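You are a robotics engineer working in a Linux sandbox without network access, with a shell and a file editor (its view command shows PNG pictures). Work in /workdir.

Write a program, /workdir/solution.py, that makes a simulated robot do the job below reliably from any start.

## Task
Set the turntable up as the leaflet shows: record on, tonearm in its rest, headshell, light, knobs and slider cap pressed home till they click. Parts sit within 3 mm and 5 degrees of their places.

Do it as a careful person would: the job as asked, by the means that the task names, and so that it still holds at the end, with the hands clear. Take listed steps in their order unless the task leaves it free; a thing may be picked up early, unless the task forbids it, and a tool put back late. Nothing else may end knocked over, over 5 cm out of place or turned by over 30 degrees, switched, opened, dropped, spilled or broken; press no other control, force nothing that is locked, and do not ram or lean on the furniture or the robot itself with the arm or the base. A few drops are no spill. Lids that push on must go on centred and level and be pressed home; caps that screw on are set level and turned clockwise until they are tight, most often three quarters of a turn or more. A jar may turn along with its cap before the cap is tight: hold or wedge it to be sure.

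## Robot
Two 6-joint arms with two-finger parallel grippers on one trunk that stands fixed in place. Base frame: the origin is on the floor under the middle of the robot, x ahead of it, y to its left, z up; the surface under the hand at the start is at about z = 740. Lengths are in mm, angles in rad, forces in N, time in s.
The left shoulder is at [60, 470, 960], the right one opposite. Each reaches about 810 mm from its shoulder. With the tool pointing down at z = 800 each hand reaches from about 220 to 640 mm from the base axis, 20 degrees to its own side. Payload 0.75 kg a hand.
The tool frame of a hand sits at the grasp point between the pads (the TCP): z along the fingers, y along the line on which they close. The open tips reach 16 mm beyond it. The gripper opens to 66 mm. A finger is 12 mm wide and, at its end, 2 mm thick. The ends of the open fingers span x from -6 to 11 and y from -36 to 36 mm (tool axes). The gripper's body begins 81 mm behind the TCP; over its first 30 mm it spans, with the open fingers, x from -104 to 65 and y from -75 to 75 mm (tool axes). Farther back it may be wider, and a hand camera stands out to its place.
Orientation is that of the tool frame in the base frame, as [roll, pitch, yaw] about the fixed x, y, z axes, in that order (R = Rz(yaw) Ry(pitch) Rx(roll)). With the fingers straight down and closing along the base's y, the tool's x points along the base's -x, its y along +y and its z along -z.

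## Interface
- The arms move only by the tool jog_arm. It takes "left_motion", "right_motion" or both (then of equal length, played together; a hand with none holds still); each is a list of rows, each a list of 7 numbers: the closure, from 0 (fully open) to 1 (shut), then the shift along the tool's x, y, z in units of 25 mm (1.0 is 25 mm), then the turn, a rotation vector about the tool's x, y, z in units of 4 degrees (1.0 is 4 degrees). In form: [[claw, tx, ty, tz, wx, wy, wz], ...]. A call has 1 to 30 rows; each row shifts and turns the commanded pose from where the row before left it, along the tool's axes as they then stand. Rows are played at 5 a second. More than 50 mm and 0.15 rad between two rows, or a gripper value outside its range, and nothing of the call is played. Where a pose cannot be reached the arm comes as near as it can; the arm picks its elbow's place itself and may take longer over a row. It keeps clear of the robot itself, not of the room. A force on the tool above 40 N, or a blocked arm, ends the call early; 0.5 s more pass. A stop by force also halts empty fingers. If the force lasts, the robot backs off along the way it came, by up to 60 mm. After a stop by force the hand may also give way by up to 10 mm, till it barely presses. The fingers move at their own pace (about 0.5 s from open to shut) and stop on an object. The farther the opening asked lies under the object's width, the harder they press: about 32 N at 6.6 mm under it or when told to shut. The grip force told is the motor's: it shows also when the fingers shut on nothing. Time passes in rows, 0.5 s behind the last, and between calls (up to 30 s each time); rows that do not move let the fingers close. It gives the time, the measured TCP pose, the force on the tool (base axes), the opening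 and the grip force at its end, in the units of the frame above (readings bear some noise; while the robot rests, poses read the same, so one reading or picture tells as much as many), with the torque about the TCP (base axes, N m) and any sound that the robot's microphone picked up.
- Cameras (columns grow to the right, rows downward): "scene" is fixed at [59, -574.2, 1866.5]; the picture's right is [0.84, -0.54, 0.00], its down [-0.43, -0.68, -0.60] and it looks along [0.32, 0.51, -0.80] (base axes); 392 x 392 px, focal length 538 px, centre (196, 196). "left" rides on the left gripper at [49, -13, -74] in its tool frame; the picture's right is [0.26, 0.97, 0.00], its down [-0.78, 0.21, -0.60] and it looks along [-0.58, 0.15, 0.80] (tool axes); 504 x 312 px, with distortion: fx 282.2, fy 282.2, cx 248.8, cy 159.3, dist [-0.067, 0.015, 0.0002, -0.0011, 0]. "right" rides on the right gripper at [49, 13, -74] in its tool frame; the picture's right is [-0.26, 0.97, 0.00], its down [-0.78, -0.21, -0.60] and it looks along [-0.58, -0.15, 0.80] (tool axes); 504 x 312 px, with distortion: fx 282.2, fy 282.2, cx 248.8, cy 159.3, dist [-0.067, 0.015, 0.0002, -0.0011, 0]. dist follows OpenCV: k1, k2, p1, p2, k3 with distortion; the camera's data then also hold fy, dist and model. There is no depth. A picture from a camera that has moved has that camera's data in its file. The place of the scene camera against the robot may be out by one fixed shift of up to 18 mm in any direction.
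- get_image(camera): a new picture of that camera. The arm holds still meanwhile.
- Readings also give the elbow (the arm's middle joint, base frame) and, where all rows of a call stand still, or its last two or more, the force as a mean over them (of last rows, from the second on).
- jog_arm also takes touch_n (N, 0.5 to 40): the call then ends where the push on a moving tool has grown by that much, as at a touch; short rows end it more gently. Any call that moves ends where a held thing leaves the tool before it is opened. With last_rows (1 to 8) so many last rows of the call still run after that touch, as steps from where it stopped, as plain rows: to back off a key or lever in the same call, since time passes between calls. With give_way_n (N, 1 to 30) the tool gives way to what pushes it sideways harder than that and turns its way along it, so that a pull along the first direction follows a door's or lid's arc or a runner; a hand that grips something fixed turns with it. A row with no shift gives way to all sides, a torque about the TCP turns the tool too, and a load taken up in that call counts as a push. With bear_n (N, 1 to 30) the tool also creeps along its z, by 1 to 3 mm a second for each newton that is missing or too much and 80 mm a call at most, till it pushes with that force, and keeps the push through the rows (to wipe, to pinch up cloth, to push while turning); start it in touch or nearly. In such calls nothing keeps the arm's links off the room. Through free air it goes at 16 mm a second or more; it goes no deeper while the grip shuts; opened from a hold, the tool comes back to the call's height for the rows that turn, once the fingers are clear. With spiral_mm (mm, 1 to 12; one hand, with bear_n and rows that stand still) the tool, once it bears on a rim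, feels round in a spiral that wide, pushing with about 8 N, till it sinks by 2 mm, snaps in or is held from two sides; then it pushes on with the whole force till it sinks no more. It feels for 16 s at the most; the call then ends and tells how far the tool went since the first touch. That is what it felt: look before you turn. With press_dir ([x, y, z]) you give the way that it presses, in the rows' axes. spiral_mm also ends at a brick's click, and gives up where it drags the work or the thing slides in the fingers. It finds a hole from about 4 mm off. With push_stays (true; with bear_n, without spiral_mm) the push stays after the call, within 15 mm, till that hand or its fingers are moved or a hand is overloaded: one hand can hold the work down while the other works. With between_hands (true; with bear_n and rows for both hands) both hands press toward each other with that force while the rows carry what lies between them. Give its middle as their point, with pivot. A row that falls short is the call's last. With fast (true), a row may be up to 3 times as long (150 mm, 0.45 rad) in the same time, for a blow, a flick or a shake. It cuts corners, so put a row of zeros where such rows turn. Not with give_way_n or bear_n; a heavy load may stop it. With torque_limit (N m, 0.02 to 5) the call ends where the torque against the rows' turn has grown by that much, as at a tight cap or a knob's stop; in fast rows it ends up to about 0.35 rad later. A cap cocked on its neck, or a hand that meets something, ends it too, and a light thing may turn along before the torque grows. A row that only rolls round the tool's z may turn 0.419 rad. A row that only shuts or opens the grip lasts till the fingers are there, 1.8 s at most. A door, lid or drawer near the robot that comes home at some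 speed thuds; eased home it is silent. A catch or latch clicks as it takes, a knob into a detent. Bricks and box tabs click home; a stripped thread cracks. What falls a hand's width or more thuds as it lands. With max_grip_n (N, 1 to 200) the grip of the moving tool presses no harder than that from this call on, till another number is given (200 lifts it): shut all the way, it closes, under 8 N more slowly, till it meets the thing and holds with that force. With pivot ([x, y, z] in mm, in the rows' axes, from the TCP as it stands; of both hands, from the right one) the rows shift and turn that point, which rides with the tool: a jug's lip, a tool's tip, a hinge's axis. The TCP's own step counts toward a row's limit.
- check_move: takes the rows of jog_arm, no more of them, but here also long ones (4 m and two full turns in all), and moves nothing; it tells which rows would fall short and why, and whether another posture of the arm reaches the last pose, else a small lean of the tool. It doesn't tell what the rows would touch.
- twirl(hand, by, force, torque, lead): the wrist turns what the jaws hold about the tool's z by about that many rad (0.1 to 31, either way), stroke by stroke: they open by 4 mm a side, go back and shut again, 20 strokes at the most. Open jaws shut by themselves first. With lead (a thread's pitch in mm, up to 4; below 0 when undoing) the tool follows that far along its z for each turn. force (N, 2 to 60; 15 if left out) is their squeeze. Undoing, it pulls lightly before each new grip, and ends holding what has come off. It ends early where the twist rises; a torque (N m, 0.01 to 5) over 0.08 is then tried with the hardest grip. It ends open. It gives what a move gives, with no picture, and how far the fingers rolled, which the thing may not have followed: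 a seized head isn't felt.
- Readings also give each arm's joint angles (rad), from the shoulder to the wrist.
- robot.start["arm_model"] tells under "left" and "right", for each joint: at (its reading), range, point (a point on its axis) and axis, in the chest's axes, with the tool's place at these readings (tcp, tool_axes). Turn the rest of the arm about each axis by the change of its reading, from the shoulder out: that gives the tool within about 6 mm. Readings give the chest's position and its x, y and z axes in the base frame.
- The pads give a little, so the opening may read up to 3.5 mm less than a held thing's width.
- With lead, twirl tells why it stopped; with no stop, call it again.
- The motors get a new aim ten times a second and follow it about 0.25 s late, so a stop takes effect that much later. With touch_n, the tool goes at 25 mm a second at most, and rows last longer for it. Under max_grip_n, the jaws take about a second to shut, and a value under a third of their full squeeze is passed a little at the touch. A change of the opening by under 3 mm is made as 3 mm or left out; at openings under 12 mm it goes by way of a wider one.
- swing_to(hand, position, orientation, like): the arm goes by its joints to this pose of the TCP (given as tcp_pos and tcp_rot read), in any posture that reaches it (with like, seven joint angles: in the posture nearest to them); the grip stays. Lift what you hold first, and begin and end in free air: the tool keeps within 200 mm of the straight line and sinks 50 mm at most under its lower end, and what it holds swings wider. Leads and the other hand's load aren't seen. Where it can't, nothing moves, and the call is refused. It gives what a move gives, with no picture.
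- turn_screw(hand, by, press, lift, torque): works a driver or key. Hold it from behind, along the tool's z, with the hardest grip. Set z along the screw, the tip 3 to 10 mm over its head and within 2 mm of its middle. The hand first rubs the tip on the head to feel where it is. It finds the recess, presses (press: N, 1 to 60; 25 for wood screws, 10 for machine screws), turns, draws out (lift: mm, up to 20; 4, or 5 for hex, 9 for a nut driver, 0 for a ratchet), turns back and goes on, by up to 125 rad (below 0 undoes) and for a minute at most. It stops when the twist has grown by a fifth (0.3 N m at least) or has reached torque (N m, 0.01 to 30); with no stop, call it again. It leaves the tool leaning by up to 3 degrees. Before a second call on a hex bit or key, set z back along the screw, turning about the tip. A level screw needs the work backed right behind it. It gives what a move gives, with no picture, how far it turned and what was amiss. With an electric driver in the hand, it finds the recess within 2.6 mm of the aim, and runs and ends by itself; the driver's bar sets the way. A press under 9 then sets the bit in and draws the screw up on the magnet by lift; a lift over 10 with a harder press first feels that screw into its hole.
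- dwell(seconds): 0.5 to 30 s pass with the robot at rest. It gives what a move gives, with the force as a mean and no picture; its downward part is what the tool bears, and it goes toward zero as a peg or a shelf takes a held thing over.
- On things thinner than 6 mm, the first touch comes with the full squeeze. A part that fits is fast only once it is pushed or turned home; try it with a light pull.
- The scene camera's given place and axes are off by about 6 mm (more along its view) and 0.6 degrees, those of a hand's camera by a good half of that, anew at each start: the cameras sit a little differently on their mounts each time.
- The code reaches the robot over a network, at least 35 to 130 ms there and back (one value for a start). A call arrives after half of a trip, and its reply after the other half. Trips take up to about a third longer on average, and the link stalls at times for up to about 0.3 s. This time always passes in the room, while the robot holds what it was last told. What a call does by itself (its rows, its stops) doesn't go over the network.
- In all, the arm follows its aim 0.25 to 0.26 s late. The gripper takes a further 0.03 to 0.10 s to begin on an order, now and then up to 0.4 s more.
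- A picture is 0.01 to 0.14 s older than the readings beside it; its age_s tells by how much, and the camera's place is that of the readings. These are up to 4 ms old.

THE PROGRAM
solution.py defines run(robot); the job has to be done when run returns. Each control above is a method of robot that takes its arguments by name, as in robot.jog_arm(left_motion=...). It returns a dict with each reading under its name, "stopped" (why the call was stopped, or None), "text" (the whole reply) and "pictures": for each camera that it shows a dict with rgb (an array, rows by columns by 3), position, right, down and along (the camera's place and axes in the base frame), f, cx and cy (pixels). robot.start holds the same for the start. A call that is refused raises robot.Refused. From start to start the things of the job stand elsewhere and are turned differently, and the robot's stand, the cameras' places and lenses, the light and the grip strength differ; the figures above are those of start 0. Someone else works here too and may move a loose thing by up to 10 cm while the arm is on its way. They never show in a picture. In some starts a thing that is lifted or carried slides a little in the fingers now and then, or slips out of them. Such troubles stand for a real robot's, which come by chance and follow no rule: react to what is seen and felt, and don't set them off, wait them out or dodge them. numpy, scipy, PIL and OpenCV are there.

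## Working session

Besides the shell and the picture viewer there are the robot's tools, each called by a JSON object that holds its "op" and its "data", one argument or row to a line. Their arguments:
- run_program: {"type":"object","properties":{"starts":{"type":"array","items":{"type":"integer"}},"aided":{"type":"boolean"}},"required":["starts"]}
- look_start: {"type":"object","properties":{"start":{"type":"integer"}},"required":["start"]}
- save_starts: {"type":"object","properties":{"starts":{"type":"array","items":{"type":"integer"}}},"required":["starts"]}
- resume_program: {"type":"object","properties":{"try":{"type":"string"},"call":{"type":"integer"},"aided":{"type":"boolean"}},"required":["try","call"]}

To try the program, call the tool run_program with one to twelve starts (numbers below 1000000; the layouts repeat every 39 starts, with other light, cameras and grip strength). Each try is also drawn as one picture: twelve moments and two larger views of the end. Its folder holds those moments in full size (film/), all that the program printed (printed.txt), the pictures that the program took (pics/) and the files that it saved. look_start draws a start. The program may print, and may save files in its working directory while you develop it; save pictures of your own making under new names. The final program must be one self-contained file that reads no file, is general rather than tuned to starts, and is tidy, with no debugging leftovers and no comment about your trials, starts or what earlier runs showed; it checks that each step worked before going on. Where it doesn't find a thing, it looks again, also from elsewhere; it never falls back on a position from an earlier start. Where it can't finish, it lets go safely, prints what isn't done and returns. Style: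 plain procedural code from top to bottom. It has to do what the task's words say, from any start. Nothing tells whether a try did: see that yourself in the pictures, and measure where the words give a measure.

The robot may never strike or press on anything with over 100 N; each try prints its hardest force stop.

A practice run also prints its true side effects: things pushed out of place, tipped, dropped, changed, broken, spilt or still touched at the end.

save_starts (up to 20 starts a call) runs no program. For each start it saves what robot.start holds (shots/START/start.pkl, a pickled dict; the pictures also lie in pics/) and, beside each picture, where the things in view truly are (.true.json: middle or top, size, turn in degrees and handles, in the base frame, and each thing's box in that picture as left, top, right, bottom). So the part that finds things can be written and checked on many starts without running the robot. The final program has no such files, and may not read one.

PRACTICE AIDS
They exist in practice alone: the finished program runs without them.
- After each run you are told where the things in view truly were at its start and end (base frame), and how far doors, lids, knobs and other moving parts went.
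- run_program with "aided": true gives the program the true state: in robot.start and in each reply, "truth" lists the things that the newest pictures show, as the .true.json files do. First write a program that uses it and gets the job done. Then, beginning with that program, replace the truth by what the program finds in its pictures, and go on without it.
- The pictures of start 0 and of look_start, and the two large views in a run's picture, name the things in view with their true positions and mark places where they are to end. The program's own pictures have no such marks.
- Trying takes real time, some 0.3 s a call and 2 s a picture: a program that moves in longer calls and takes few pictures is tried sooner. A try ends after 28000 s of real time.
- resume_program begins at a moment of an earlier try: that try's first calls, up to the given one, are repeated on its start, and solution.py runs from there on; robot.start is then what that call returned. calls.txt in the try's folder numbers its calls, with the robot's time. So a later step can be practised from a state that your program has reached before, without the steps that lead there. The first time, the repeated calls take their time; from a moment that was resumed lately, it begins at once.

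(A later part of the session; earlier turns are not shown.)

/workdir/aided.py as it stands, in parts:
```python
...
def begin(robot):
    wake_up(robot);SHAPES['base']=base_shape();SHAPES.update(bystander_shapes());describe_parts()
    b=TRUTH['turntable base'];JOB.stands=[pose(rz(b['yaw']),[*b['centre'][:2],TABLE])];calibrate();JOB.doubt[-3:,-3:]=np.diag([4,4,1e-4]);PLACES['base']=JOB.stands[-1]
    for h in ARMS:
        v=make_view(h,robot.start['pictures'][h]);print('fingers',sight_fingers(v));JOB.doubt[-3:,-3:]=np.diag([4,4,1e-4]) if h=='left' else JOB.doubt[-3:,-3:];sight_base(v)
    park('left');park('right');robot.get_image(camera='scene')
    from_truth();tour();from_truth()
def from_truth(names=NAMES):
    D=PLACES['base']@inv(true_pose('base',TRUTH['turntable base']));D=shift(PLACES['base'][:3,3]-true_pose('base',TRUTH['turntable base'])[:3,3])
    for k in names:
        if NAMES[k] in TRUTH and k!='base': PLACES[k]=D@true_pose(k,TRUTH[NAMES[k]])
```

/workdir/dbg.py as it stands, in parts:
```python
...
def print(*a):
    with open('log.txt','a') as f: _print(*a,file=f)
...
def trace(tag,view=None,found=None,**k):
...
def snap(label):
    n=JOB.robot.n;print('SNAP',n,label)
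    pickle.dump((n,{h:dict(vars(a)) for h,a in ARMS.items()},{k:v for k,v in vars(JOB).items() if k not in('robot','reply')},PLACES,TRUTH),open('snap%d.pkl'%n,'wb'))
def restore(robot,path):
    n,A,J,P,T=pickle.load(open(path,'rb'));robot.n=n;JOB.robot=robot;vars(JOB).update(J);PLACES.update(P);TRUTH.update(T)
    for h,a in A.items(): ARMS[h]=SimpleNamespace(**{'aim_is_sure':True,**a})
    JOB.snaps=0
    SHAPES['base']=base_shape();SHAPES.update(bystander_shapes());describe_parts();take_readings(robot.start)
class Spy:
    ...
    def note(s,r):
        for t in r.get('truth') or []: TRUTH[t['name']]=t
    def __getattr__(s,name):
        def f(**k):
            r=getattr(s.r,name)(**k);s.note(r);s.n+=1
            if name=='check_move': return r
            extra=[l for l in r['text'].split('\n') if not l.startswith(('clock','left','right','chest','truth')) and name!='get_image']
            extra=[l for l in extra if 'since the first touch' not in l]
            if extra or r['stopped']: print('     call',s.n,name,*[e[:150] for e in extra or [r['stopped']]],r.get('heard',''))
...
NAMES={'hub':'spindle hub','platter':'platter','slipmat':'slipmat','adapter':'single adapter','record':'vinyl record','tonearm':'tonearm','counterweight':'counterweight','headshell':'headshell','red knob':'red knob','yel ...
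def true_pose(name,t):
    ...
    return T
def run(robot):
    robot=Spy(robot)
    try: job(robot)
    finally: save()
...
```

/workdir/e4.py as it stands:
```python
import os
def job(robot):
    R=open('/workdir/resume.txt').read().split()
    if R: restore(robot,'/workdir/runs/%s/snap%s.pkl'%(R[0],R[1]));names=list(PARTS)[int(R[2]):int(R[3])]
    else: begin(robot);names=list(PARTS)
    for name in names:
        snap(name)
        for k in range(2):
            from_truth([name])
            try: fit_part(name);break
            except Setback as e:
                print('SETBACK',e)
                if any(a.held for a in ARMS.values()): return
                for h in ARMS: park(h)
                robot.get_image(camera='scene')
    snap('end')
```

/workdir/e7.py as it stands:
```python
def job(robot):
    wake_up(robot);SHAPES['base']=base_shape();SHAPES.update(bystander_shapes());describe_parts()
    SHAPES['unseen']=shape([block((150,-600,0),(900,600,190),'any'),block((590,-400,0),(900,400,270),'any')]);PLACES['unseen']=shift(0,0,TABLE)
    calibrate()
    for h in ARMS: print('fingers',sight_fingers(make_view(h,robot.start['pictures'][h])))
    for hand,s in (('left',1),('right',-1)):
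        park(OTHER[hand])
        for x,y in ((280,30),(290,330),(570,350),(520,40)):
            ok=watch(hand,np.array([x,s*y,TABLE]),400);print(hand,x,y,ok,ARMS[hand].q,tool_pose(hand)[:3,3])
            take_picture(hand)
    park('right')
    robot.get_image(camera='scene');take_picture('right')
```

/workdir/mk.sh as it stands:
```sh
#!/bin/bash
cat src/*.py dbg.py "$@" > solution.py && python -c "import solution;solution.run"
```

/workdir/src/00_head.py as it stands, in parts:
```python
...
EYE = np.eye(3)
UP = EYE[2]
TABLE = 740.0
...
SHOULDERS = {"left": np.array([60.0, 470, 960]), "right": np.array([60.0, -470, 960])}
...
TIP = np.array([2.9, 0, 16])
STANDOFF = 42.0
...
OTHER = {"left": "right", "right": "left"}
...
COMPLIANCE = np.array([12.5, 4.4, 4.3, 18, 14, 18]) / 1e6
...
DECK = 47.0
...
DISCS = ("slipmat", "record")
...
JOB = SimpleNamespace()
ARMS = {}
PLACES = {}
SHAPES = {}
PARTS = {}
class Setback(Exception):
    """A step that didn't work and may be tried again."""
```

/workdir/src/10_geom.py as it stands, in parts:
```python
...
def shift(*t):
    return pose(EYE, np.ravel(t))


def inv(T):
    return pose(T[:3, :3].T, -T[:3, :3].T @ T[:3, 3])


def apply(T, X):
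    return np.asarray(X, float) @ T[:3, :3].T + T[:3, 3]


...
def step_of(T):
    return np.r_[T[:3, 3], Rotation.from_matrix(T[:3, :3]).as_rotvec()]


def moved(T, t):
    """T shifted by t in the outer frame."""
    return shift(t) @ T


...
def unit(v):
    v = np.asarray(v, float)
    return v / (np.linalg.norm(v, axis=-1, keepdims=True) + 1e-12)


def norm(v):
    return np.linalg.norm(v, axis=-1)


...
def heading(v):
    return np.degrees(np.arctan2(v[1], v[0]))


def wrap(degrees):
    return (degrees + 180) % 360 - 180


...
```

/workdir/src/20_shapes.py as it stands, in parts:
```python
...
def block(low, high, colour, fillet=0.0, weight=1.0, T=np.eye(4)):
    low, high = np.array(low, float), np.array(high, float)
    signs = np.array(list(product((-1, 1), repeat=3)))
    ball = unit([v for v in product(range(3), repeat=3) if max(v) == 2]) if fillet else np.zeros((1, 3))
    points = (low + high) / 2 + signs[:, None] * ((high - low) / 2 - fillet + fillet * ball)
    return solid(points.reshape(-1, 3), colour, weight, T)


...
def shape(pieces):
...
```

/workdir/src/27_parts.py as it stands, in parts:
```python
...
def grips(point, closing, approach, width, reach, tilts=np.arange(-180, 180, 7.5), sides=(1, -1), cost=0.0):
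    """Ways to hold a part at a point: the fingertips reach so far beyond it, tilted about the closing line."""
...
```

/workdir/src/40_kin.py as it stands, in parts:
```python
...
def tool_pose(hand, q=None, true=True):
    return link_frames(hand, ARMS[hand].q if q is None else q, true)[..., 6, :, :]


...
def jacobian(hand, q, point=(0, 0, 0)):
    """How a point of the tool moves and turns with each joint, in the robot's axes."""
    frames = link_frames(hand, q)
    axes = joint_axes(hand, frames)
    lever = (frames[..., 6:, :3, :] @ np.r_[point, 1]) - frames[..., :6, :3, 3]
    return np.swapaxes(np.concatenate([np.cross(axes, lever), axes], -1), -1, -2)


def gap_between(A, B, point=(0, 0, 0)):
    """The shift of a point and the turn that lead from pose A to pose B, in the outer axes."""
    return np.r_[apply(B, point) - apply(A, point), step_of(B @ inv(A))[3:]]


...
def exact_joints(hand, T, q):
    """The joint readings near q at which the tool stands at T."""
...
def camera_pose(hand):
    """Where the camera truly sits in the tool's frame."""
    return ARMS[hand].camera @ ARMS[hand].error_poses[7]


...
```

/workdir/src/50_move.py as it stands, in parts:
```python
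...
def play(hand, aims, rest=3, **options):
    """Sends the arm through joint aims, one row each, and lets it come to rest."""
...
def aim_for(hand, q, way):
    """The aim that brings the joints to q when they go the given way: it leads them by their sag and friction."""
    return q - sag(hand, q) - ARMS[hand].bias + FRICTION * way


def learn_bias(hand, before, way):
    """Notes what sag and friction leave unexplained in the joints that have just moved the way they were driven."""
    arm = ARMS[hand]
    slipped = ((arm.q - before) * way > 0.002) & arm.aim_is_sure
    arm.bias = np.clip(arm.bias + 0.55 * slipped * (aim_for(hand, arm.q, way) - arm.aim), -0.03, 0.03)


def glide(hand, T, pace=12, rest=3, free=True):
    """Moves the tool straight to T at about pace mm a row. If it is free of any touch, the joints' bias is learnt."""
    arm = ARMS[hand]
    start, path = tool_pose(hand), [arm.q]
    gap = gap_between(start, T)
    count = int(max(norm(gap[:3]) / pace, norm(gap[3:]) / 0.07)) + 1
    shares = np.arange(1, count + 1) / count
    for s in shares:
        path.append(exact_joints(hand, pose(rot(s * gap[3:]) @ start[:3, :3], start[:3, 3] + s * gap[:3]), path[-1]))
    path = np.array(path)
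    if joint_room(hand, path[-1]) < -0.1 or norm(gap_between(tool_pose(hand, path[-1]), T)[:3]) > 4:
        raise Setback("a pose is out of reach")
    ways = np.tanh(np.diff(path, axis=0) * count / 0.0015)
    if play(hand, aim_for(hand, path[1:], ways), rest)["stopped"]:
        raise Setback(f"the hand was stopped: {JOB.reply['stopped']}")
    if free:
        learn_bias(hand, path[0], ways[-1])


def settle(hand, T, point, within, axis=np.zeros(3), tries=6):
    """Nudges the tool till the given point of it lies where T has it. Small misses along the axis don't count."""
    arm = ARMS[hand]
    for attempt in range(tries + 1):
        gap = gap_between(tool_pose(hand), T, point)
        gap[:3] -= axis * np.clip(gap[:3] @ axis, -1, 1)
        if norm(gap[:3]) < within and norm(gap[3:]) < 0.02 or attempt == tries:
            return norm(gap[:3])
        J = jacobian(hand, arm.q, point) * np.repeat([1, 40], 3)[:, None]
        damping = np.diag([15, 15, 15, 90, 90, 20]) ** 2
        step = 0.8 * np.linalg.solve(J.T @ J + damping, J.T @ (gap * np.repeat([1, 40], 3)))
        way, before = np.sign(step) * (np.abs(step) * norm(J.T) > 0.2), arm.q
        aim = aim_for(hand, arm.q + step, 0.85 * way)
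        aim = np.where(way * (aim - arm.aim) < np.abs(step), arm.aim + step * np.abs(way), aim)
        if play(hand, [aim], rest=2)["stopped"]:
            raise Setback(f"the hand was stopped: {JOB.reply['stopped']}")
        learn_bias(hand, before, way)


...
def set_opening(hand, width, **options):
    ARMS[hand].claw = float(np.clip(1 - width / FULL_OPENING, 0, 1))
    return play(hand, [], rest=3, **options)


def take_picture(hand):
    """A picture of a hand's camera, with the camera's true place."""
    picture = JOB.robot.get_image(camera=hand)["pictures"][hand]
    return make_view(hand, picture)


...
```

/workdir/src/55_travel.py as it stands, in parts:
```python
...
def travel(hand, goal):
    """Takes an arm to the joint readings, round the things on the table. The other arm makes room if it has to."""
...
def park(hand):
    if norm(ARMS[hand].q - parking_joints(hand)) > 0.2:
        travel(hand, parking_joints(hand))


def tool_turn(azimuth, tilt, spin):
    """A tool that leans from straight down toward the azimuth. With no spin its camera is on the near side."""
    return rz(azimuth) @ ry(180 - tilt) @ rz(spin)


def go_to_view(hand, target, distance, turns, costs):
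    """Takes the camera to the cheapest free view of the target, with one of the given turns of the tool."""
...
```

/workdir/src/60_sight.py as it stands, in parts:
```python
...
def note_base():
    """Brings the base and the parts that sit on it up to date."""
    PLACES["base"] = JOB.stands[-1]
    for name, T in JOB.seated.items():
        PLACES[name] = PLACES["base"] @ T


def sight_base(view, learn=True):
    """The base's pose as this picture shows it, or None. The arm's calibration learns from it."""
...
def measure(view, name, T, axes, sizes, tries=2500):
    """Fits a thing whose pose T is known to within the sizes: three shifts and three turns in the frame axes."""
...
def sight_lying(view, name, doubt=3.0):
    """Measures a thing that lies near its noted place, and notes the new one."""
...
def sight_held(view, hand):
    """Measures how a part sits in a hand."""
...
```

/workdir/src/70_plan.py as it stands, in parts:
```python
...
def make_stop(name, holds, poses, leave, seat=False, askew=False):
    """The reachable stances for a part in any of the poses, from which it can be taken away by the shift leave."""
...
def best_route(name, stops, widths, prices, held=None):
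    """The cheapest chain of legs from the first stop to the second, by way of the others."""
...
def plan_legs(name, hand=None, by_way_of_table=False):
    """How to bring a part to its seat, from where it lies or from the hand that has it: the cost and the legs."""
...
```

View /workdir/v/a.png

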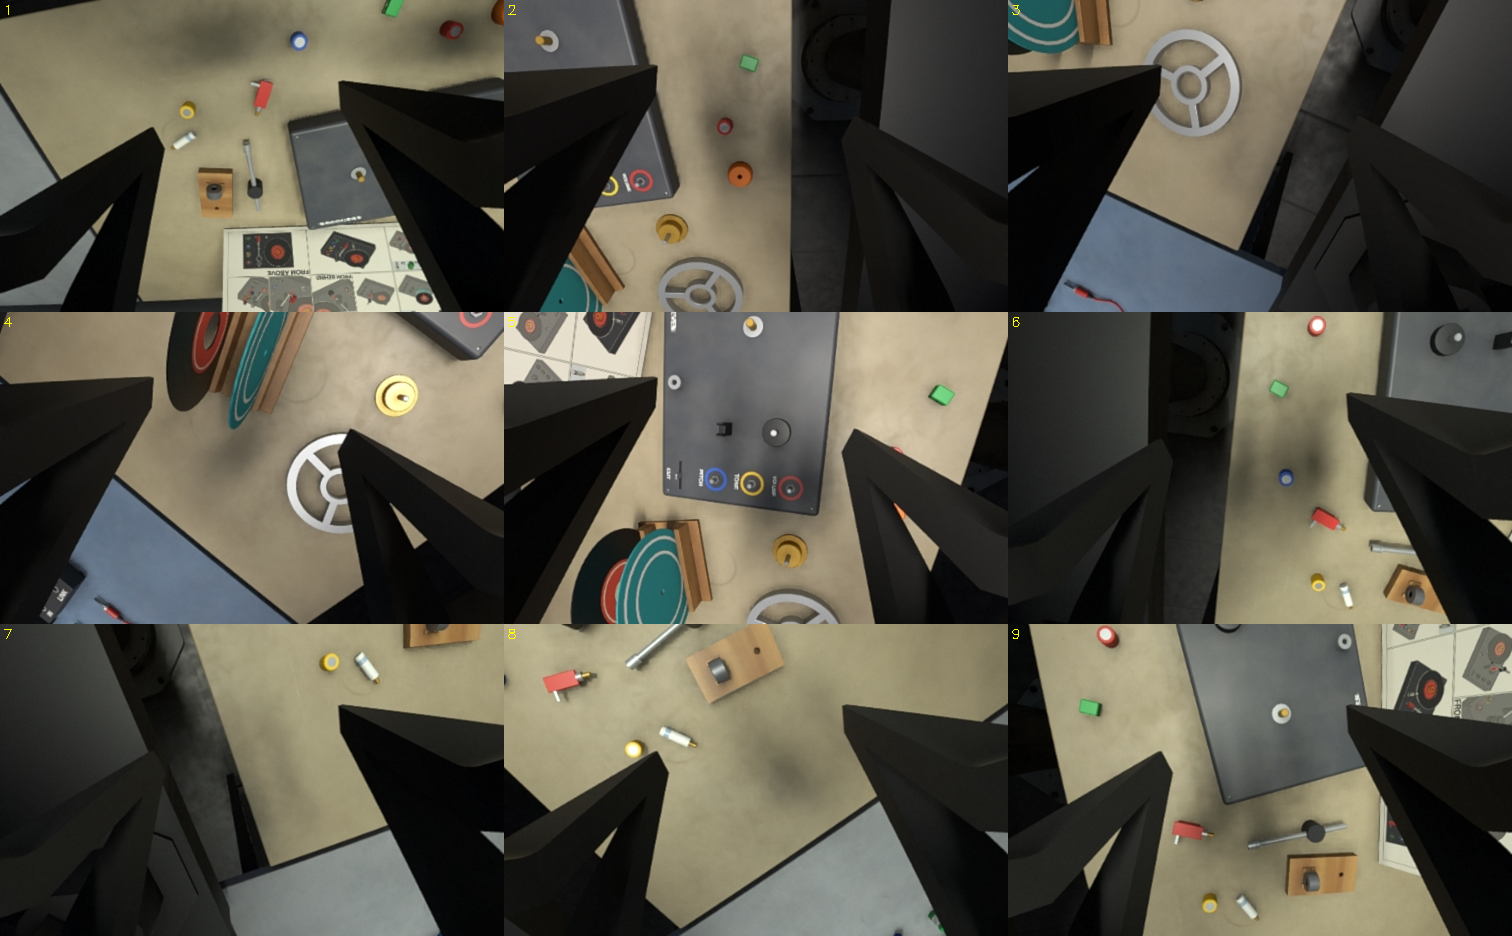

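```bash
cd /workdir && cat > src/80_handle.py <<'EOF'
# ---------------------------------------------------------------- picking up and putting down

def go_to(hand, T, like):
    travel(hand, exact_joints(hand, T, like))
    play(hand, [], rest=3)


def check_hold(hand):
    """Makes sure that the part is still between the fingers, and measures how it sits there."""
    arm, view = ARMS[hand], take_picture(hand)
    if arm.held not in DISCS and arm.width < 3 or not sight_held(view, hand):
        raise Setback(f"the {arm.held} isn't in the fingers as it should be")
    return view


def pick_up(name, leg):
    hand, arm, stance = leg.hand, ARMS[leg.hand], leg.start
    set_opening(hand, stance.opening)
    go_to(hand, stance.tool @ shift(0, 0, -STANDOFF), stance.back)
    before = PLACES[name] = stance.pose
    if not sight_lying(take_picture(hand), name):
        raise Setback(f"the {name} isn't where it was")
    T = PLACES[name] @ inv(before) @ stance.tool
    glide(hand, T @ shift(0, 0, -16), pace=8)
    settle(hand, T @ shift(0, 0, -16), TIP, 1.8, T[:3, 2])
    glide(hand, T, pace=5)
    settle(hand, T, TIP, 1.3)
    trace("settled", miss=gap_between(tool_pose(hand), T, TIP))
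    set_opening(hand, 0)
    trace("shut", width=arm.width, wanted=PARTS[name].widths[leg.hold], miss=gap_between(tool_pose(hand), T, TIP))
    arm.held, arm.hold = name, inv(tool_pose(hand)) @ PLACES.pop(name)
    JOB.seated.pop(name, None)
    glide(hand, moved(tool_pose(hand), stance.leave), pace=6)
    check_hold(hand)


def ease_off(hand):
    """Takes away the push that a hand has built up."""
    arm = ARMS[hand]
    play(hand, np.linspace(arm.aim, aim_for(hand, arm.q, 0), 5)[1:])


def let_go(hand, opening):
    """Opens the fingers and draws them back."""
    arm = ARMS[hand]
    ease_off(hand)
    PLACES[arm.held], arm.held = tool_pose(hand) @ arm.hold, None
    set_opening(hand, opening)
    glide(hand, tool_pose(hand) @ shift(0, 0, -STANDOFF), pace=6)


def set_down(name, leg):
    hand, stance = leg.hand, leg.end
    go_to(hand, moved(stance.tool, stance.leave), stance.away)
    check_hold(hand)
    T = stance.pose @ inv(ARMS[hand].hold)
    glide(hand, moved(T, 4 * UP), pace=6)
    glide(hand, moved(T, -1.5 * UP), pace=3, free=False)
    trace("down", miss=gap_between(tool_pose(hand), T, TIP))
    let_go(hand, stance.opening)
    sight_lying(take_picture(hand), name)


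# ---------------------------------------------------------------- seating the parts

def press(hand, T, point, way, most):
    """Pushes harder step by step, keeping the point in line with T, till something clicks or gives way."""
    arm, snaps = ARMS[hand], JOB.snaps
    for force in np.arange(2.5, most + 1, 2.5):
        J, gap = jacobian(hand, arm.q, point), gap_between(tool_pose(hand), T, point)
        left = gap[:3] @ way
        if JOB.snaps > snaps or left < -4:
            break
        gap[:3] -= left * way
        step = COMPLIANCE * (2.5 * way @ J[:3]) + 0.6 * np.linalg.pinv(J) @ gap
        if play(hand, arm.aim + np.outer([0.5, 1], step), rest=3)["stopped"]:
            break
    trace("press", n=force, left=gap_between(tool_pose(hand), T, point)[:3] @ way, miss=gap_between(tool_pose(hand), T, point), force=arm.force)


def seat_frame(view, name):
    """The base as the picture shows it, shifted by as much as the part that takes the named one sits off its place."""
    base, host = sight_base(view), PARTS[name].host
    base = PLACES["base"] if base is None else base
    if host not in JOB.seated:
        return base
    nominal, T = PARTS[host].seat, base @ JOB.seated[host]
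    tilt = 0.004 if PARTS[host].round else 0.025
    found = measure(view, host, T, T @ shift(0, 0, 8), [0.3, 0.3, 0.4, tilt, tilt, 0.012], tries=600)
    actual = inv(base) @ found.T if found.good else JOB.seated[host]
    trace("host", change=step_of(inv(nominal) @ actual))
    return base @ (shift(actual[:3, 3] - nominal[:3, 3]) if PARTS[host].round else actual @ inv(nominal))


def come_close(hand, entry, way, nose, hover):
    """Comes up to the entry in steps that all go the same way, so that no joint has to turn back at the end."""
    for left in (0.5 * hover, 0):
        glide(hand, moved(entry, -way * left), pace=4)
    settle(hand, entry, nose, 0.7, way, tries=10)
    trace("close", miss=gap_between(tool_pose(hand), entry, nose))


def wiggle(hand, T, nose, way, radius):
    """Bears lightly on a rim at T while the nose twists and rubs across the hole, each time in a new direction."""
    q, steps = exact_joints(hand, T, ARMS[hand].q), np.arange(29)
    J = jacobian(hand, q, nose)
    spots = radius * np.sin(steps * np.pi / 4)[:, None] * np.c_[np.cos(0.14 * steps), np.sin(0.14 * steps)]
    moves = np.c_[spots @ np.linalg.svd(way[None])[2][1:], np.outer(0.012 * radius * np.sin(steps * np.pi / 7), way)]
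    path = q + moves @ np.linalg.pinv(J).T
    aims = aim_for(hand, path[1:], np.tanh(np.diff(path, axis=0) / 0.0007))
    play(hand, aims + COMPLIANCE * (4 * way @ J[:3]), rest=2)


def push_in(hand, T, nose, way, slack):
    """Slides a part onto its seat at T, a few mm at a time. It is there when no more than the slack is left."""
    def left():
        return gap_between(tool_pose(hand), T, nose)[:3] @ way

    radii = [1.6, 2.2, 2.2, 3, 3]
    while left() > slack:
        goal = max(left() - 6, 0)
        glide(hand, moved(T, -way * goal), pace=3, free=False)
        if left() > max(goal + 2.5, slack):
            trace("stuck", goal=goal, left=left(), miss=gap_between(tool_pose(hand), moved(T, -way * left()), nose))
            if not radii:
                return False
            wiggle(hand, moved(T, -way * left()), nose, way, radii.pop(0))
    trace("in", left=left(), miss=gap_between(tool_pose(hand), T, nose))
    return True


def look_at_result(name, hand):
    part = PARTS[name]
    view = take_picture(hand)
    base = sight_base(view)
    base = PLACES["base"] if base is None else base
    found = measure(view, name, PLACES[name], shift(PLACES[name][:3, 3]), [2, 2, 2, 0.04, 0.04, 0.04])
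    JOB.seated[name] = inv(base) @ found.T
    trace("result", off=apply(inv(base) @ found.T, SHAPES[name]["middle"]) - apply(part.seat, SHAPES[name]["middle"]), tilt=np.degrees(np.arccos(min(1, abs((base @ part.seat)[:3, 2] @ found.T[:3, 2])))))
    note_base()


def trim_weight(hand, T, way):
    """Slides the counterweight along its stub till the camera sees it at its place."""
    for _ in range(8):
        view = check_hold(hand)
        base = seat_frame(view, "counterweight")
        left = ((base @ PARTS["counterweight"].seat)[:3, 3] - (tool_pose(hand) @ ARMS[hand].hold)[:3, 3]) @ way
        trace("trim", left=left)
        if abs(left) < 0.9:
            break
        goal = moved(T, way * ((tool_pose(hand)[:3, 3] - T[:3, 3]) @ way + left))
        settle(hand, goal, apply(ARMS[hand].hold, (0, 0, 0)), 0.7, tries=5, free=False)


def press_from_above(name):
    """Presses a part that sits on its seat home with the shut fingertips."""
    top = np.array([0, 0, SHAPES[name]["points"][:, 2].max()])
    holds = np.array([hold[0] for hold in grips(top, EYE[1], -UP, 0, 0, np.arange(-45, 46, 7.5), [1])])
    stop = make_stop(name, holds, PLACES[name] @ PARTS["hub"].turns, 20 * UP, seat=True)
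    _, legs = best_route(name, [stop, stop], np.full(len(holds), -15.0), np.zeros(len(holds)))
    if not legs:
        raise Setback(f"no hand reaches the top of the {name}")
    hand, stance = legs[0].hand, legs[0].end
    park(OTHER[hand])
    set_opening(hand, 0)
    go_to(hand, moved(stance.tool, stance.leave), stance.away)
    base = sight_base(take_picture(hand))
    base = PLACES["base"] if base is None else base
    T = moved(stance.tool, apply(base @ JOB.seated[name], top) - apply(stance.tool, TIP))
    come_close(hand, moved(T, 5 * UP), -UP, TIP, 12)
    glide(hand, T, pace=3, free=False)
    press(hand, T, TIP, -UP, 32.5)
    ease_off(hand)
    glide(hand, moved(T, 35 * UP), pace=6)
    set_opening(hand, 40)
    look_at_result(name, hand)


def seat_part(name, leg):
    hand, arm, stance, part = leg.hand, ARMS[leg.hand], leg.end, PARTS[name]
    hover = moved(stance.tool, stance.leave)
    go_to(hand, hover @ shift(0, 0, -25), stance.away)
    sight_base(take_picture(hand))
    glide(hand, hover, pace=8)
    base = seat_frame(check_hold(hand), name)
    way = base[:3, :3] @ part.way
    T = base @ inv(leg.base) @ stance.pose @ inv(arm.hold)
    nose = apply(arm.hold, part.nose)
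    come_close(hand, moved(T, -way * (part.engaged + 1.5)), way, nose, min(part.hover, 12) - 1.5)
    snaps = JOB.snaps
    if not push_in(hand, T, nose, way, 4.5 if part.clicks else 2.5):
        glide(hand, moved(T, -way * (part.engaged + part.hover)), pace=3, free=False)
        raise Setback("blocked")
    if name == "counterweight":
        trim_weight(hand, T, way)
    elif JOB.snaps == snaps:
        press(hand, T, nose, way, 27.5 if part.clicks else 5)
    let_go(hand, stance.opening)
    look_at_result(name, hand)
    if part.clicks and JOB.snaps == snaps and name != "headshell":
        press_from_above(name)


def watch(hand, target, distance):
    """Takes a camera to a view from well above."""
    azimuth = heading(target - SHOULDERS[hand])
    choices = list(product(range(-40, 41, 20), range(0, 61, 10), range(0, 360, 30)))
    turns = [tool_turn(azimuth + a, tilt, spin) for a, tilt, spin in choices]
    aim = camera_pose(hand)[:3, :3] @ unit([0, -0.24, 1])
    return go_to_view(hand, target, distance, turns, [np.arccos(-(R @ aim)[2]) * 4 for R in turns])


def lay_disc(name, leg):
    hand, arm, stance, part = leg.hand, ARMS[leg.hand], leg.end, PARTS[name]
    watcher = OTHER[hand]
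    hover = moved(stance.tool, stance.leave)
    go_to(hand, moved(hover, 25 * UP), stance.away)
    glide(hand, hover, pace=8)
    watch(watcher, apply(PLACES["base"], (-30, 5, DECK + 40)), 270)

    def look(sizes):
        view = take_picture(watcher)
        base = seat_frame(view, name)
        found = measure(view, name, tool_pose(hand) @ arm.hold, tool_pose(hand) @ shift(0, 0, 85), sizes)
        trace("disc", change=step_of(inv(tool_pose(hand)) @ found.T @ inv(arm.hold)), off=(inv(base @ part.seat) @ found.T)[:3, 3])
        return base, found.T

    base, disc = look([4, 2, 4, 0.04, 0.01, 0.04])
    arm.hold = inv(tool_pose(hand)) @ disc
    centre = apply(arm.hold, (0, 0, 1))
    goal = apply(base @ inv(leg.base) @ stance.pose, (0, 0, 1))
    T = moved(stance.tool, goal - apply(stance.tool, centre))
    come_close(hand, moved(T, UP * (part.engaged + 1.5)), -UP, centre, 10)
    base, disc = look([1, 1, 1, 0.01, 0.01, 0.01])
    centre = apply(inv(tool_pose(hand)) @ disc, (0, 0, 1))
    T = moved(stance.tool, apply(base @ inv(leg.base) @ stance.pose, (0, 0, 1)) - apply(stance.tool, centre))
    settle(hand, moved(T, UP * (part.engaged + 1.5)), centre, 0.6, UP, tries=10)
    if not push_in(hand, T, centre, -UP, 3.5):
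        glide(hand, moved(T, UP * (part.engaged + part.hover)), pace=3, free=False)
        raise Setback("blocked")
    look([2, 5, 2, 0.08, 0.01, 0.03])
    let_go(hand, 14)
    PLACES[name] = base @ part.seat
    look_at_result(name, watcher)


def holder(name):
    return next((hand for hand, arm in ARMS.items() if arm.held == name), None)


def fit_part(name):
    while True:
        if not holder(name):
            _, legs = plan_legs(name)
            if not legs:
                raise Setback("no plan")
            park(OTHER[legs[0].hand])
            pick_up(name, legs[0])
        _, legs = plan_legs(name, holder(name))
        if not legs:
            raise Setback("no plan in hand")
        if legs[0].end.seat:
            legs[0].base = PLACES["base"]
            return (lay_disc if name in DISCS else seat_part)(name, legs[0])
        set_down(name, legs[0])


EOF
python - <<'EOF'
p='src/50_move.py';s=open(p).read()
s=s.replace("def settle(hand, T, point, within, axis=np.zeros(3), tries=6):","def settle(hand, T, point, within, axis=np.zeros(3), tries=6, free=True):")
s=s.replace('''            raise Setback(f"the hand was stopped: {JOB.reply['stopped']}")
        learn_bias(hand, before, way)''','''            raise Setback(f"the hand was stopped: {JOB.reply['stopped']}")
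        if free:
            learn_bias(hand, before, way)''')
open(p,'w').write(s)
p='dbg.py';s=open(p).read()
s=s.replace("        for t in r.get('truth') or []: TRUTH[t['name']]=t\n","""        for t in r.get('truth') or []:
            old=TRUTH.get(t['name']);mine=[k for k,v in NAMES.items() if v==t['name']]
            if old and t['name']!=NAMES.get(getattr(JOB,'part',None)):
                d=np.subtract(t['centre'],old['centre'])
                if norm(d)>2.5: print('     MOVED',s.n,t['name'],d,'turn %.0f'%wrap(t['yaw']-old['yaw']),'tilt',t['tilt'])
            TRUTH[t['name']]=t
""")
s=s.replace("def run(robot):","""def true_off(name):
    if NAMES[name] not in TRUTH: return
    B=true_pose('base',TRUTH['turntable base']);t=TRUTH[NAMES[name]];m=SHAPES[name]['middle']*([0,1,1] if name=='headshell' else 1)
    print('     TRUE',name,apply(inv(B),t['centre'])-apply(PARTS[name].seat,m),'tilt',t['tilt'],'yaw %.0f'%wrap(t['yaw']-TRUTH['turntable base']['yaw']))
def run(robot):""")
open(p,'w').write(s)
p='aided.py';s=open(p).read()
s=s.replace("    park('left');park('right');robot.get_image(camera='scene')\n","""    SHAPES['unseen']=shape([block((150,-600,0),(900,600,190),'any'),block((590,-400,0),(900,400,270),'any')]);PLACES['unseen']=shift(0,0,TABLE)
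    for hand,s in (('left',1),('right',-1)):
        park(OTHER[hand]);set_opening(hand,0)
        for x,y in ((320,70),(320,330),(590,360),(560,70)):
            watch(hand,np.array([x,s*y,TABLE]),400);take_picture(hand)
    del PLACES['unseen']
    robot.get_image(camera='scene')
""")
open(p,'w').write(s)
open('e4.py','w').write('''import os
def job(robot):
    R=open('/workdir/resume.txt').read().split()
    if R: restore(robot,'/workdir/runs/%s/snap%s.pkl'%(R[0],R[1]));names=list(PARTS)[int(R[2]):int(R[3])]
    else: begin(robot);names=list(PARTS)
    for name in names:
        snap(name);JOB.part=name
        for k in range(4):
            if not holder(name): from_truth([name])
            try: fit_part(name);true_off(name);break
            except Setback as e:
                print('SETBACK',e);h=holder(name)
                try:
                    if h and 'blocked' in str(e) and k<3: continue
                    if h:
                        print('width',ARMS[h].width);true_off(name)
                        if ARMS[h].width>3 and k<2: continue
                        ARMS[h].held=None;set_opening(h,66)
                    for h in ARMS: park(h)
                    robot.get_image(camera='scene');true_off(name)
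                    for h in ARMS:
                        watch(h,apply(PLACES['base'],(0,0,0)),380);take_picture(h);park(h)
                    from_truth([n for n in NAMES if n not in JOB.seated])
                except Setback as e: print('SETBACK 2',e);return
    JOB.part=None
    for h in ARMS: park(h)
    robot.get_image(camera='scene')
    for name in names: true_off(name)
    snap('end')
''')
EOF
: > resume.txt; ./mk.sh aided.py e4.py
```

```text
(no output)
```

{"op": "run_program", "data": {
  "starts": [1,2,3,5],
  "aided": true
}}

```text
start 1: the program ran to its end; ended at 873 s after 548 calls; force stops 0; side effects: none; picture: runs/035_start1/film.png
truly, at the start (base frame, mm): turntable base middle [444.0, -72.0, 780.0], turned -85.0 degrees; spindle hub middle [224.0, -39.0, 761.0], turned 52.0 degrees; platter middle [306.0, 262.0, 747.0], turned -179.0 degrees; slipmat middle [444.0, 210.0, 832.0], turned -88.0 degrees; single adapter middle [247.0, 127.0, 748.0], turned -120.0 degrees; vinyl record middle [503.0, 212.0, 835.0], turned -88.0 degrees; tonearm middle [435.0, -280.0, 753.0], turned -90.0 degrees; counterweight middle [406.0, -387.0, 770.0], turned -123.0 degrees; headshell middle [312.0, -313.0, 749.0], turned -104.0 degrees; target light middle [489.0, -323.0, 747.0], turned 178.0 degrees; red knob middle [295.0, -398.0, 749.0], turned -48.0 degrees; yellow knob middle [318.0, 150.0, 749.0], turned 119.0 degrees; blue knob middle [237.0, -113.0, 749.0], turned -54.0 degrees; slider cap middle [270.0, -190.0, 747.0], turned -60.0 degrees; parts block middle [427.0, -400.0, 750.0], turned -123.0 degrees; record rack middle [474.0, 211.0, 760.0], turned -88.0 degrees
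truly, at the end (base frame, mm): turntable base middle [444.0, -72.0, 780.0], turned -85.0 degrees; platter middle [451.0, -8.0, 799.0], turned 57.0 degrees; single adapter middle [450.0, -7.0, 817.0], turned 45.0 degrees; vinyl record middle [450.0, -7.0, 810.0], turned 22.0 degrees; tonearm middle [474.0, -128.0, 810.0], turned -85.0 degrees; counterweight middle [525.0, -123.0, 816.0], turned 95.0 degrees; yellow knob middle [477.0, -196.0, 797.0], turned 14.0 degrees

start 2: the program ran to its end; ended at 1085 s after 625 calls; force stops 0; side effects: none; picture: runs/035_start2/film.png
truly, at the start (base frame, mm): turntable base middle [523.0, 13.0, 780.0], turned -94.0 degrees; spindle hub middle [319.0, 113.0, 761.0], turned 148.0 degrees; platter middle [366.0, 302.0, 747.0], turned -94.0 degrees; slipmat middle [523.0, 329.0, 832.0], turned -94.0 degrees; single adapter middle [332.0, 17.0, 748.0], turned -176.0 degrees; vinyl record middle [581.0, 325.0, 835.0], turned -94.0 degrees; tonearm middle [525.0, -190.0, 753.0], turned -86.0 degrees; counterweight middle [546.0, -259.0, 770.0], turned -89.0 degrees; headshell middle [350.0, -158.0, 749.0], turned -93.0 degrees; target light middle [331.0, -285.0, 747.0], turned -79.0 degrees; red knob middle [663.0, -317.0, 749.0], turned 99.0 degrees; yellow knob middle [334.0, -116.0, 749.0], turned 89.0 degrees; blue knob middle [331.0, -201.0, 749.0], turned -125.0 degrees; slider cap middle [377.0, -278.0, 747.0], turned -118.0 degrees; record rack middle [553.0, 327.0, 760.0], turned -94.0 degrees; parts block middle [571.0, -257.0, 750.0], turned -89.0 degrees
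truly, at the end (base frame, mm): turntable base middle [523.0, 14.0, 780.0], turned -94.0 degrees; spindle hub middle [539.0, 77.0, 808.0], turned -122.0 degrees; platter middle [539.0, 77.0, 799.0], turned 125.0 degrees; slipmat middle [539.0, 77.0, 808.0], turned 63.0 degrees; single adapter middle [539.0, 77.0, 817.0], turned -162.0 degrees; vinyl record middle [539.0, 77.0, 810.0], turned 41.0 degrees; tonearm middle [544.0, -46.0, 812.0], turned -93.0 degrees; counterweight middle [598.0, -49.0, 815.0], turned -94.0 degrees; headshell middle [435.0, -39.0, 794.0], turned -93.0 degrees; target light middle [439.0, 15.0, 812.0], turned -133.0 degrees; red knob middle [587.0, -117.0, 797.0], turned 116.0 degrees; yellow knob middle [537.0, -114.0, 797.0], turned 137.0 degrees; blue knob middle [487.0, -110.0, 797.0], turned 77.0 degrees; slider cap middle [435.0, -107.0, 796.0], turned -94.0 degrees

start 3: the program ran to its end; ended at 2059 s after 1003 calls; force stops 0; side effects: none; picture: runs/035_start3/film.png
truly, at the start (base frame, mm): turntable base middle [518.0, -42.0, 780.0], turned -93.0 degrees; spindle hub middle [352.0, 161.0, 761.0], turned -167.0 degrees; platter middle [399.0, 328.0, 747.0], turned -67.0 degrees; slipmat middle [551.0, 265.0, 832.0], turned -82.0 degrees; single adapter middle [364.0, 75.0, 748.0], turned -78.0 degrees; vinyl record middle [608.0, 273.0, 835.0], turned -82.0 degrees; tonearm middle [529.0, -257.0, 753.0], turned -89.0 degrees; counterweight middle [571.0, -341.0, 770.0], turned -78.0 degrees; headshell middle [397.0, -278.0, 749.0], turned -107.0 degrees; target light middle [339.0, -299.0, 747.0], turned -102.0 degrees; red knob middle [397.0, -410.0, 749.0], turned -30.0 degrees;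 yellow knob middle [371.0, -200.0, 749.0], turned 79.0 degrees; blue knob middle [315.0, -58.0, 749.0], turned -144.0 degrees; slider cap middle [295.0, -217.0, 747.0], turned 86.0 degrees; parts block middle [595.0, -335.0, 750.0], turned -78.0 degrees; record rack middle [580.0, 269.0, 760.0], turned -82.0 degrees
truly, at the end (base frame, mm): turntable base middle [523.0, -43.0, 780.0], turned -91.0 degrees; spindle hub middle [536.0, 20.0, 808.0], turned -71.0 degrees; platter middle [536.0, 20.0, 799.0], turned 130.0 degrees; slipmat middle [536.0, 20.0, 808.0], turned 37.0 degrees; single adapter middle [536.0, 20.0, 817.0], turned -122.0 degrees; vinyl record middle [686.0, 280.0, 763.0], turned -109.0 degrees; tonearm middle [546.0, -102.0, 810.0], turned -91.0 degrees; counterweight middle [599.0, -103.0, 816.0], turned -91.0 degrees; headshell middle [453.0, -99.0, 812.0], turned -91.0 degrees; target light middle [452.0, -66.0, 797.0], turned -140.0 degrees; red knob middle [572.0, -171.0, 795.0], turned -92.0 degrees; yellow knob middle [511.0, -170.0, 795.0], turned 88.0 degrees; blue knob middle [465.0, -169.0, 795.0], turned -111.0 degrees; slider cap middle [418.0, -153.0, 796.0], turned -131.0 degrees

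start 5: the program did not end by itself; ended at 950 s after 617 calls; force stops 0; side effects: sd light is still touched; picture: runs/035_start5/film.png
truly, at the start (base frame, mm): turntable base middle [554.0, 22.0, 780.0], turned 97.0 degrees; spindle hub middle [452.0, 243.0, 761.0], turned 178.0 degrees; platter middle [418.0, 376.0, 747.0], turned 86.0 degrees; slipmat middle [603.0, 307.0, 832.0], turned -72.0 degrees; single adapter middle [336.0, 149.0, 748.0], turned 170.0 degrees; vinyl record middle [658.0, 325.0, 835.0], turned -72.0 degrees; tonearm middle [564.0, -215.0, 753.0], turned -89.0 degrees; counterweight middle [573.0, -285.0, 770.0], turned -99.0 degrees; headshell middle [419.0, -184.0, 749.0], turned -112.0 degrees; target light middle [478.0, -321.0, 747.0], turned 118.0 degrees; red knob middle [353.0, 76.0, 749.0], turned -16.0 degrees; yellow knob middle [423.0, -297.0, 749.0], turned -48.0 degrees; blue knob middle [344.0, -126.0, 749.0], turned 75.0 degrees; slider cap middle [317.0, -6.0, 747.0], turned -111.0 degrees; parts block middle [598.0, -288.0, 750.0], turned -99.0 degrees
truly, at the end (base frame, mm): turntable base middle [553.0, 21.0, 780.0], turned 97.0 degrees; single adapter middle [549.0, -44.0, 817.0], turned 136.0 degrees; vinyl record middle [548.0, -44.0, 810.0], turned -99.0 degrees; tonearm middle [522.0, 76.0, 811.0], turned 97.0 degrees; counterweight middle [470.0, 70.0, 816.0], turned -83.0 degrees; target light middle [636.0, 36.0, 817.0], turned 82.0 degrees; red knob middle [467.0, 138.0, 797.0], turned 7.0 degrees; yellow knob middle [516.0, 144.0, 797.0], turned 104.0 degrees; blue knob middle [566.0, 150.0, 797.0], turned 116.0 degrees; leaflet middle [811.0, -92.0, 873.0], turned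 -94.0 degrees; record rack middle [627.0, 315.0, 760.0], turned -73.0 degrees
```

```bash
cd /workdir; cat > sm.sh <<'EOF'
#!/bin/bash
for d in runs/$(printf %03d $1)_start${2:-*}; do echo "== $d"; grep -E "${3:-SETBACK|MOVED|TRUE|call|press|stuck|Error}" $d/log.txt | cut -c1-150; tail -3 $d/printed.txt; done
EOF
chmod +x sm.sh; ./sm.sh 35 1
```

```text
== runs/035_start1
 104  123 press n 5.0 left -0.2 miss [-0.4 -0.5 0.2 -0.1 0.1 -0.1] force [-0.4 0.2 6.2]
     TRUE hub [ 0.85  0.55 -1.75] tilt 0 yaw 22
 132  163 stuck goal 10.1 left 13.1 miss [-0.8 1.3 0.0 0.3 0.1 0.1]
 136  174 press n 5.0 left -0.3 miss [-0.3 0.6 0.3 0.1 0.1 0.1] force [1.3 -1.5 7.4]
     TRUE platter [ 0.85  0.55 -1.5 ] tilt 0 yaw 140
 166  222 stuck goal 3.8 left 8.6 miss [-0.7 1.3 0.0 0.6 0.4 0.1]
     TRUE slipmat [-0.23 -0.36 -1.  ] tilt 180 yaw -62
 197  273 stuck goal 13.0 left 18.7 miss [-0.7 1.8 -0.0 0.4 0.3 0.2]
 202  286 press n 5.0 left 0.3 miss [-0.3 0.9 -0.3 0.3 0.1 0.1] force [3.3 -3.1 11.0]
     TRUE adapter [ 0.85  0.55 -1.  ] tilt 0 yaw 129
     TRUE record [-0.23 -0.36 -1.  ] tilt 0 yaw 107
 270  379 stuck goal 0 left 3.4 miss [0.1 -0.4 0.0 -0.2 0.1 -0.1]
 273  389 press n 5.0 left 0.2 miss [0.3 -0.3 -0.2 0.1 -0.2 0.0] force [-6.4 -5.1 6.4]
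     TRUE tonearm [ 0.4   0.51 -2.35] tilt 90 yaw 0
     TRUE counterweight [-0.05 -0.76 -2.8 ] tilt 92 yaw -180
 339  477 stuck goal 2.3 left 6.7 miss [0.1 -0.5 1.7 0.7 -0.5 -0.6]
 341  485 stuck goal 0 left 5.0 miss [0.1 -0.4 2.3 0.6 -0.7 -0.1]
 343  493 stuck goal 0 left 4.6 miss [0.1 -0.6 1.8 0.4 -0.7 -0.5]
     call 348 jog_arm heard: snap snap
 348  506 press n 12.5 left -1.1 miss [-1.4 2.6 -1.8 -0.3 0.6 0.2] force [-12.8 -2.3 -2.5]
     MOVED 349 tonearm [-1.  0. -3.] turn -1 tilt 90
     TRUE headshell [-0.73 -0.1  -2.33] tilt 92 yaw -1
     call 378 jog_arm heard: snap snap
 378  548 press n 15.0 left 1.2 miss [0.0 0.0 -1.2 0.0 -0.1 0.0] force [-0.2 0.3 14.6]
     TRUE red knob [-0.22  0.31 -0.4 ] tilt 0 yaw -170
 404  588 stuck goal 8.3 left 12.0 miss [-0.8 -0.4 -0.0 0.1 0.6 0.0]
     call 412 jog_arm heard: snap snap
 412  606 press n 17.5 left 1.1 miss [-0.1 -0.4 -1.1 -0.1 -0.2 -0.2] force [1.1 -0.6 16.2]
     TRUE yellow knob [ 0.4   0.07 -0.4 ] tilt 0 yaw 99
 435  639 stuck goal 9.7 left 12.7 miss [-1.3 -0.3 -0.0 0.0 0.2 0.0]
     call 443 jog_arm heard: snap snap
 443  657 press n 17.5 left 1.1 miss [-0.2 0.2 -1.1 -0.1 -0.1 -0.2] force [-0.8 -0.6 15.7]
     TRUE blue knob [ 0.03 -0.09 -0.4 ] tilt 0 yaw -170
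     call 481 jog_arm heard: snap snap
 481  707 press n 7.5 left 0.4 miss [-0.3 -1.9 -0.4 -0.1 0.0 0.3] force [3.6 4.1 7.6]
     TRUE cap [ 0.57  0.67 -1.5 ] tilt 0 yaw 0
 506  743 stuck goal 2.2 left 6.5 miss [-0.4 -0.7 0.0 -0.6 0.1 0.2]
 508  752 stuck goal 0 left 4.7 miss [-0.5 -0.5 0.0 -0.3 0.1 0.1]
 510  764 stuck goal 0 left 4.5 miss [-0.5 -0.4 0.0 -0.3 0.1 0.2]
 512  795 stuck goal 0 left 4.6 miss [-0.5 -0.5 0.0 -0.6 -0.1 0.2]
 514  816 stuck goal 0 left 4.6 miss [-0.6 -0.6 0.0 -0.5 0.0 0.0]
 516  830 stuck goal 0 left 4.7 miss [-0.6 -0.5 0.0 -0.5 0.2 0.2]
SETBACK blocked
 526  842 stuck goal 6.7 left 9.3 miss [-1.7 -0.7 0.0 -0.6 0.4 0.1]
 528  851 stuck goal 3.2 left 7.3 miss [-1.3 0.5 0.0 -0.3 0.4 -0.2]
     call 534 jog_arm heard: snap snap
 534  865 press n 12.5 left -1.0 miss [-1.6 0.5 1.0 0.3 0.3 0.1] force [-0.5 -3.2 12.4]
     TRUE light [ 0.78  1.27 -0.8 ] tilt 2 yaw 14
     TRUE hub [ 0.85  0.55 -1.75] tilt 0 yaw 26
     TRUE platter [ 0.85  0.55 -1.5 ] tilt 0 yaw 142
     TRUE slipmat [-0.14  0.64 -1.  ] tilt 180 yaw -61
     TRUE adapter [-0.23 -0.36 -1.  ] tilt 0 yaw 130
     TRUE record [-0.23 -0.36 -1.  ] tilt 0 yaw 107
     TRUE tonearm [ 0.4   0.51 -2.35] tilt 90 yaw 0
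     TRUE counterweight [-0.13 -1.75 -1.8 ] tilt 90 yaw -180
     TRUE headshell [-0.73 -0.1  -2.33] tilt 91 yaw 0
     TRUE red knob [-0.22  0.31 -0.4 ] tilt 0 yaw -170
     TRUE yellow knob [ 0.4   0.07 -0.4 ] tilt 0 yaw 99
     TRUE blue knob [ 0.03 -0.09 -0.4 ] tilt 0 yaw -170
     TRUE cap [ 0.57  0.67 -1.5 ] tilt 0 yaw 0
     TRUE light [ 0.78  1.27 -0.8 ] tilt 2 yaw 14
```

```bash
cd /workdir && for d in runs/035*; do echo $d; stat -c '%y %n' $d/log.txt $d/film.png; ls $d/pics | wc -l; stat -c '%y %n' $(ls $d/snap*.pkl | sort -V | head -1); done; ./sm.sh 35 2 "SETBACK|MOVED|TRUE|press|Error" | head -60; cat runs/035_start5/printed.txt | tail
```

```text
runs/035_start1
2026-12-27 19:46:11.735609759 +0000 runs/035_start1/log.txt
1970-01-01 00:00:00.000000000 +0000 runs/035_start1/film.png
196
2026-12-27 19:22:57.204230453 +0000 runs/035_start1/snap76.pkl
runs/035_start2
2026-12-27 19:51:38.688566954 +0000 runs/035_start2/log.txt
1970-01-01 00:00:00.000000000 +0000 runs/035_start2/film.png
208
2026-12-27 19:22:57.595164107 +0000 runs/035_start2/snap73.pkl
runs/035_start3
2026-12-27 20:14:40.055448793 +0000 runs/035_start3/log.txt
1970-01-01 00:00:00.000000000 +0000 runs/035_start3/film.png
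300
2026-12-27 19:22:57.974547324 +0000 runs/035_start3/snap73.pkl
runs/035_start5
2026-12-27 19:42:06.443212564 +0000 runs/035_start5/log.txt
1970-01-01 00:00:00.000000000 +0000 runs/035_start5/film.png
242
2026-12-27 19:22:52.868849022 +0000 runs/035_start5/snap73.pkl
== runs/035_start2
 104  128 press n 5.0 left 0.0 miss [-0.3 0.0 -0.0 0.0 0.2 0.0] force [0.1 1.2 6.5]
     TRUE hub [ 0.04 -0.43 -1.75] tilt 0 yaw -30
 143  193 press n 5.0 left 0.4 miss [1.2 -1.4 -0.4 -0.1 -0.2 0.0] force [6.9 -6.6 3.1]
     TRUE platter [ 0.11 -1.43 -1.5 ] tilt 0 yaw -140
     TRUE slipmat [ 0.11 -1.43 -1.  ] tilt 0 yaw 157
 226  343 press n 5.0 left 0.3 miss [0.0 -0.9 -0.3 -0.1 -0.1 -0.2] force [-5.9 5.2 10.7]
     TRUE adapter [ 0.04 -0.43 -1.  ] tilt 0 yaw -69
     TRUE record [ 0.11 -1.43 -1.  ] tilt 0 yaw 135
 295  447 press n 5.0 left 0.3 miss [0.2 0.5 -0.3 0.1 -0.1 0.1] force [-7.5 -7.9 8.6]
     TRUE tonearm [ 0.39  0.63 -2.35] tilt 90 yaw 0
     TRUE counterweight [-0.39  1.21 -2.8 ] tilt 88 yaw -1
SETBACK blocked
SETBACK blocked
SETBACK blocked
SETBACK blocked
     TRUE headshell [  2.01 -15.87  -1.33] tilt 90 yaw 1
     TRUE headshell [  1.01 -15.94 -20.33] tilt 90 yaw 1
 471  856 press n 15.0 left 1.8 miss [0.0 0.2 -1.8 0.1 -0.1 0.0] force [-2.9 -1.7 16.6]
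     TRUE red knob [ 0.22  0.98 -0.4 ] tilt 0 yaw -150
 501  899 press n 15.0 left 1.9 miss [-0.1 0.4 -1.9 0.0 -0.2 0.2] force [-2.0 -1.9 16.0]
     TRUE yellow knob [-0.29  0.82 -0.4 ] tilt 0 yaw -129
 534  946 press n 12.5 left 2.3 miss [-0.3 -0.0 -2.3 -0.1 0.2 0.1] force [4.6 3.3 15.5]
     TRUE blue knob [ 0.21  0.74 -0.4 ] tilt 0 yaw 171
 565  989 press n 12.5 left 0.5 miss [0.1 -2.0 -0.5 0.0 -0.1 0.1] force [3.9 8.9 9.7]
     TRUE cap [ 0.84  0.65 -1.5 ] tilt 0 yaw 0
 609 1074 press n 7.5 left -0.8 miss [-0.1 0.5 0.8 0.6 -0.3 0.2] force [-1.3 -2.1 9.1]
     TRUE light [ 0.84  0.13 -1.8 ] tilt 0 yaw -39
     TRUE hub [ 0.04 -0.43 -1.75] tilt 0 yaw -28
     TRUE platter [ 0.04 -0.43 -1.5 ] tilt 0 yaw -141
     TRUE slipmat [ 0.04 -0.43 -1.  ] tilt 0 yaw 157
     TRUE adapter [ 0.04 -0.43 -1.  ] tilt 0 yaw -68
     TRUE record [ 0.04 -0.43 -1.  ] tilt 0 yaw 135
     TRUE tonearm [ 0.39  0.63 -0.35] tilt 88 yaw 1
     TRUE counterweight [-0.39  1.21 -2.8 ] tilt 88 yaw 0
     TRUE headshell [  1.01 -15.94 -20.33] tilt 90 yaw 1
     TRUE red knob [ 0.22  0.98 -0.4 ] tilt 0 yaw -150
     TRUE yellow knob [ 0.71  0.89 -0.4 ] tilt 0 yaw -129
     TRUE blue knob [ 0.21  0.74 -0.4 ] tilt 0 yaw 171
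     TRUE cap [ 0.84  0.65 -1.5 ] tilt 0 yaw 0
     TRUE light [ 0.84  0.13 -1.8 ] tilt 0 yaw -39
```

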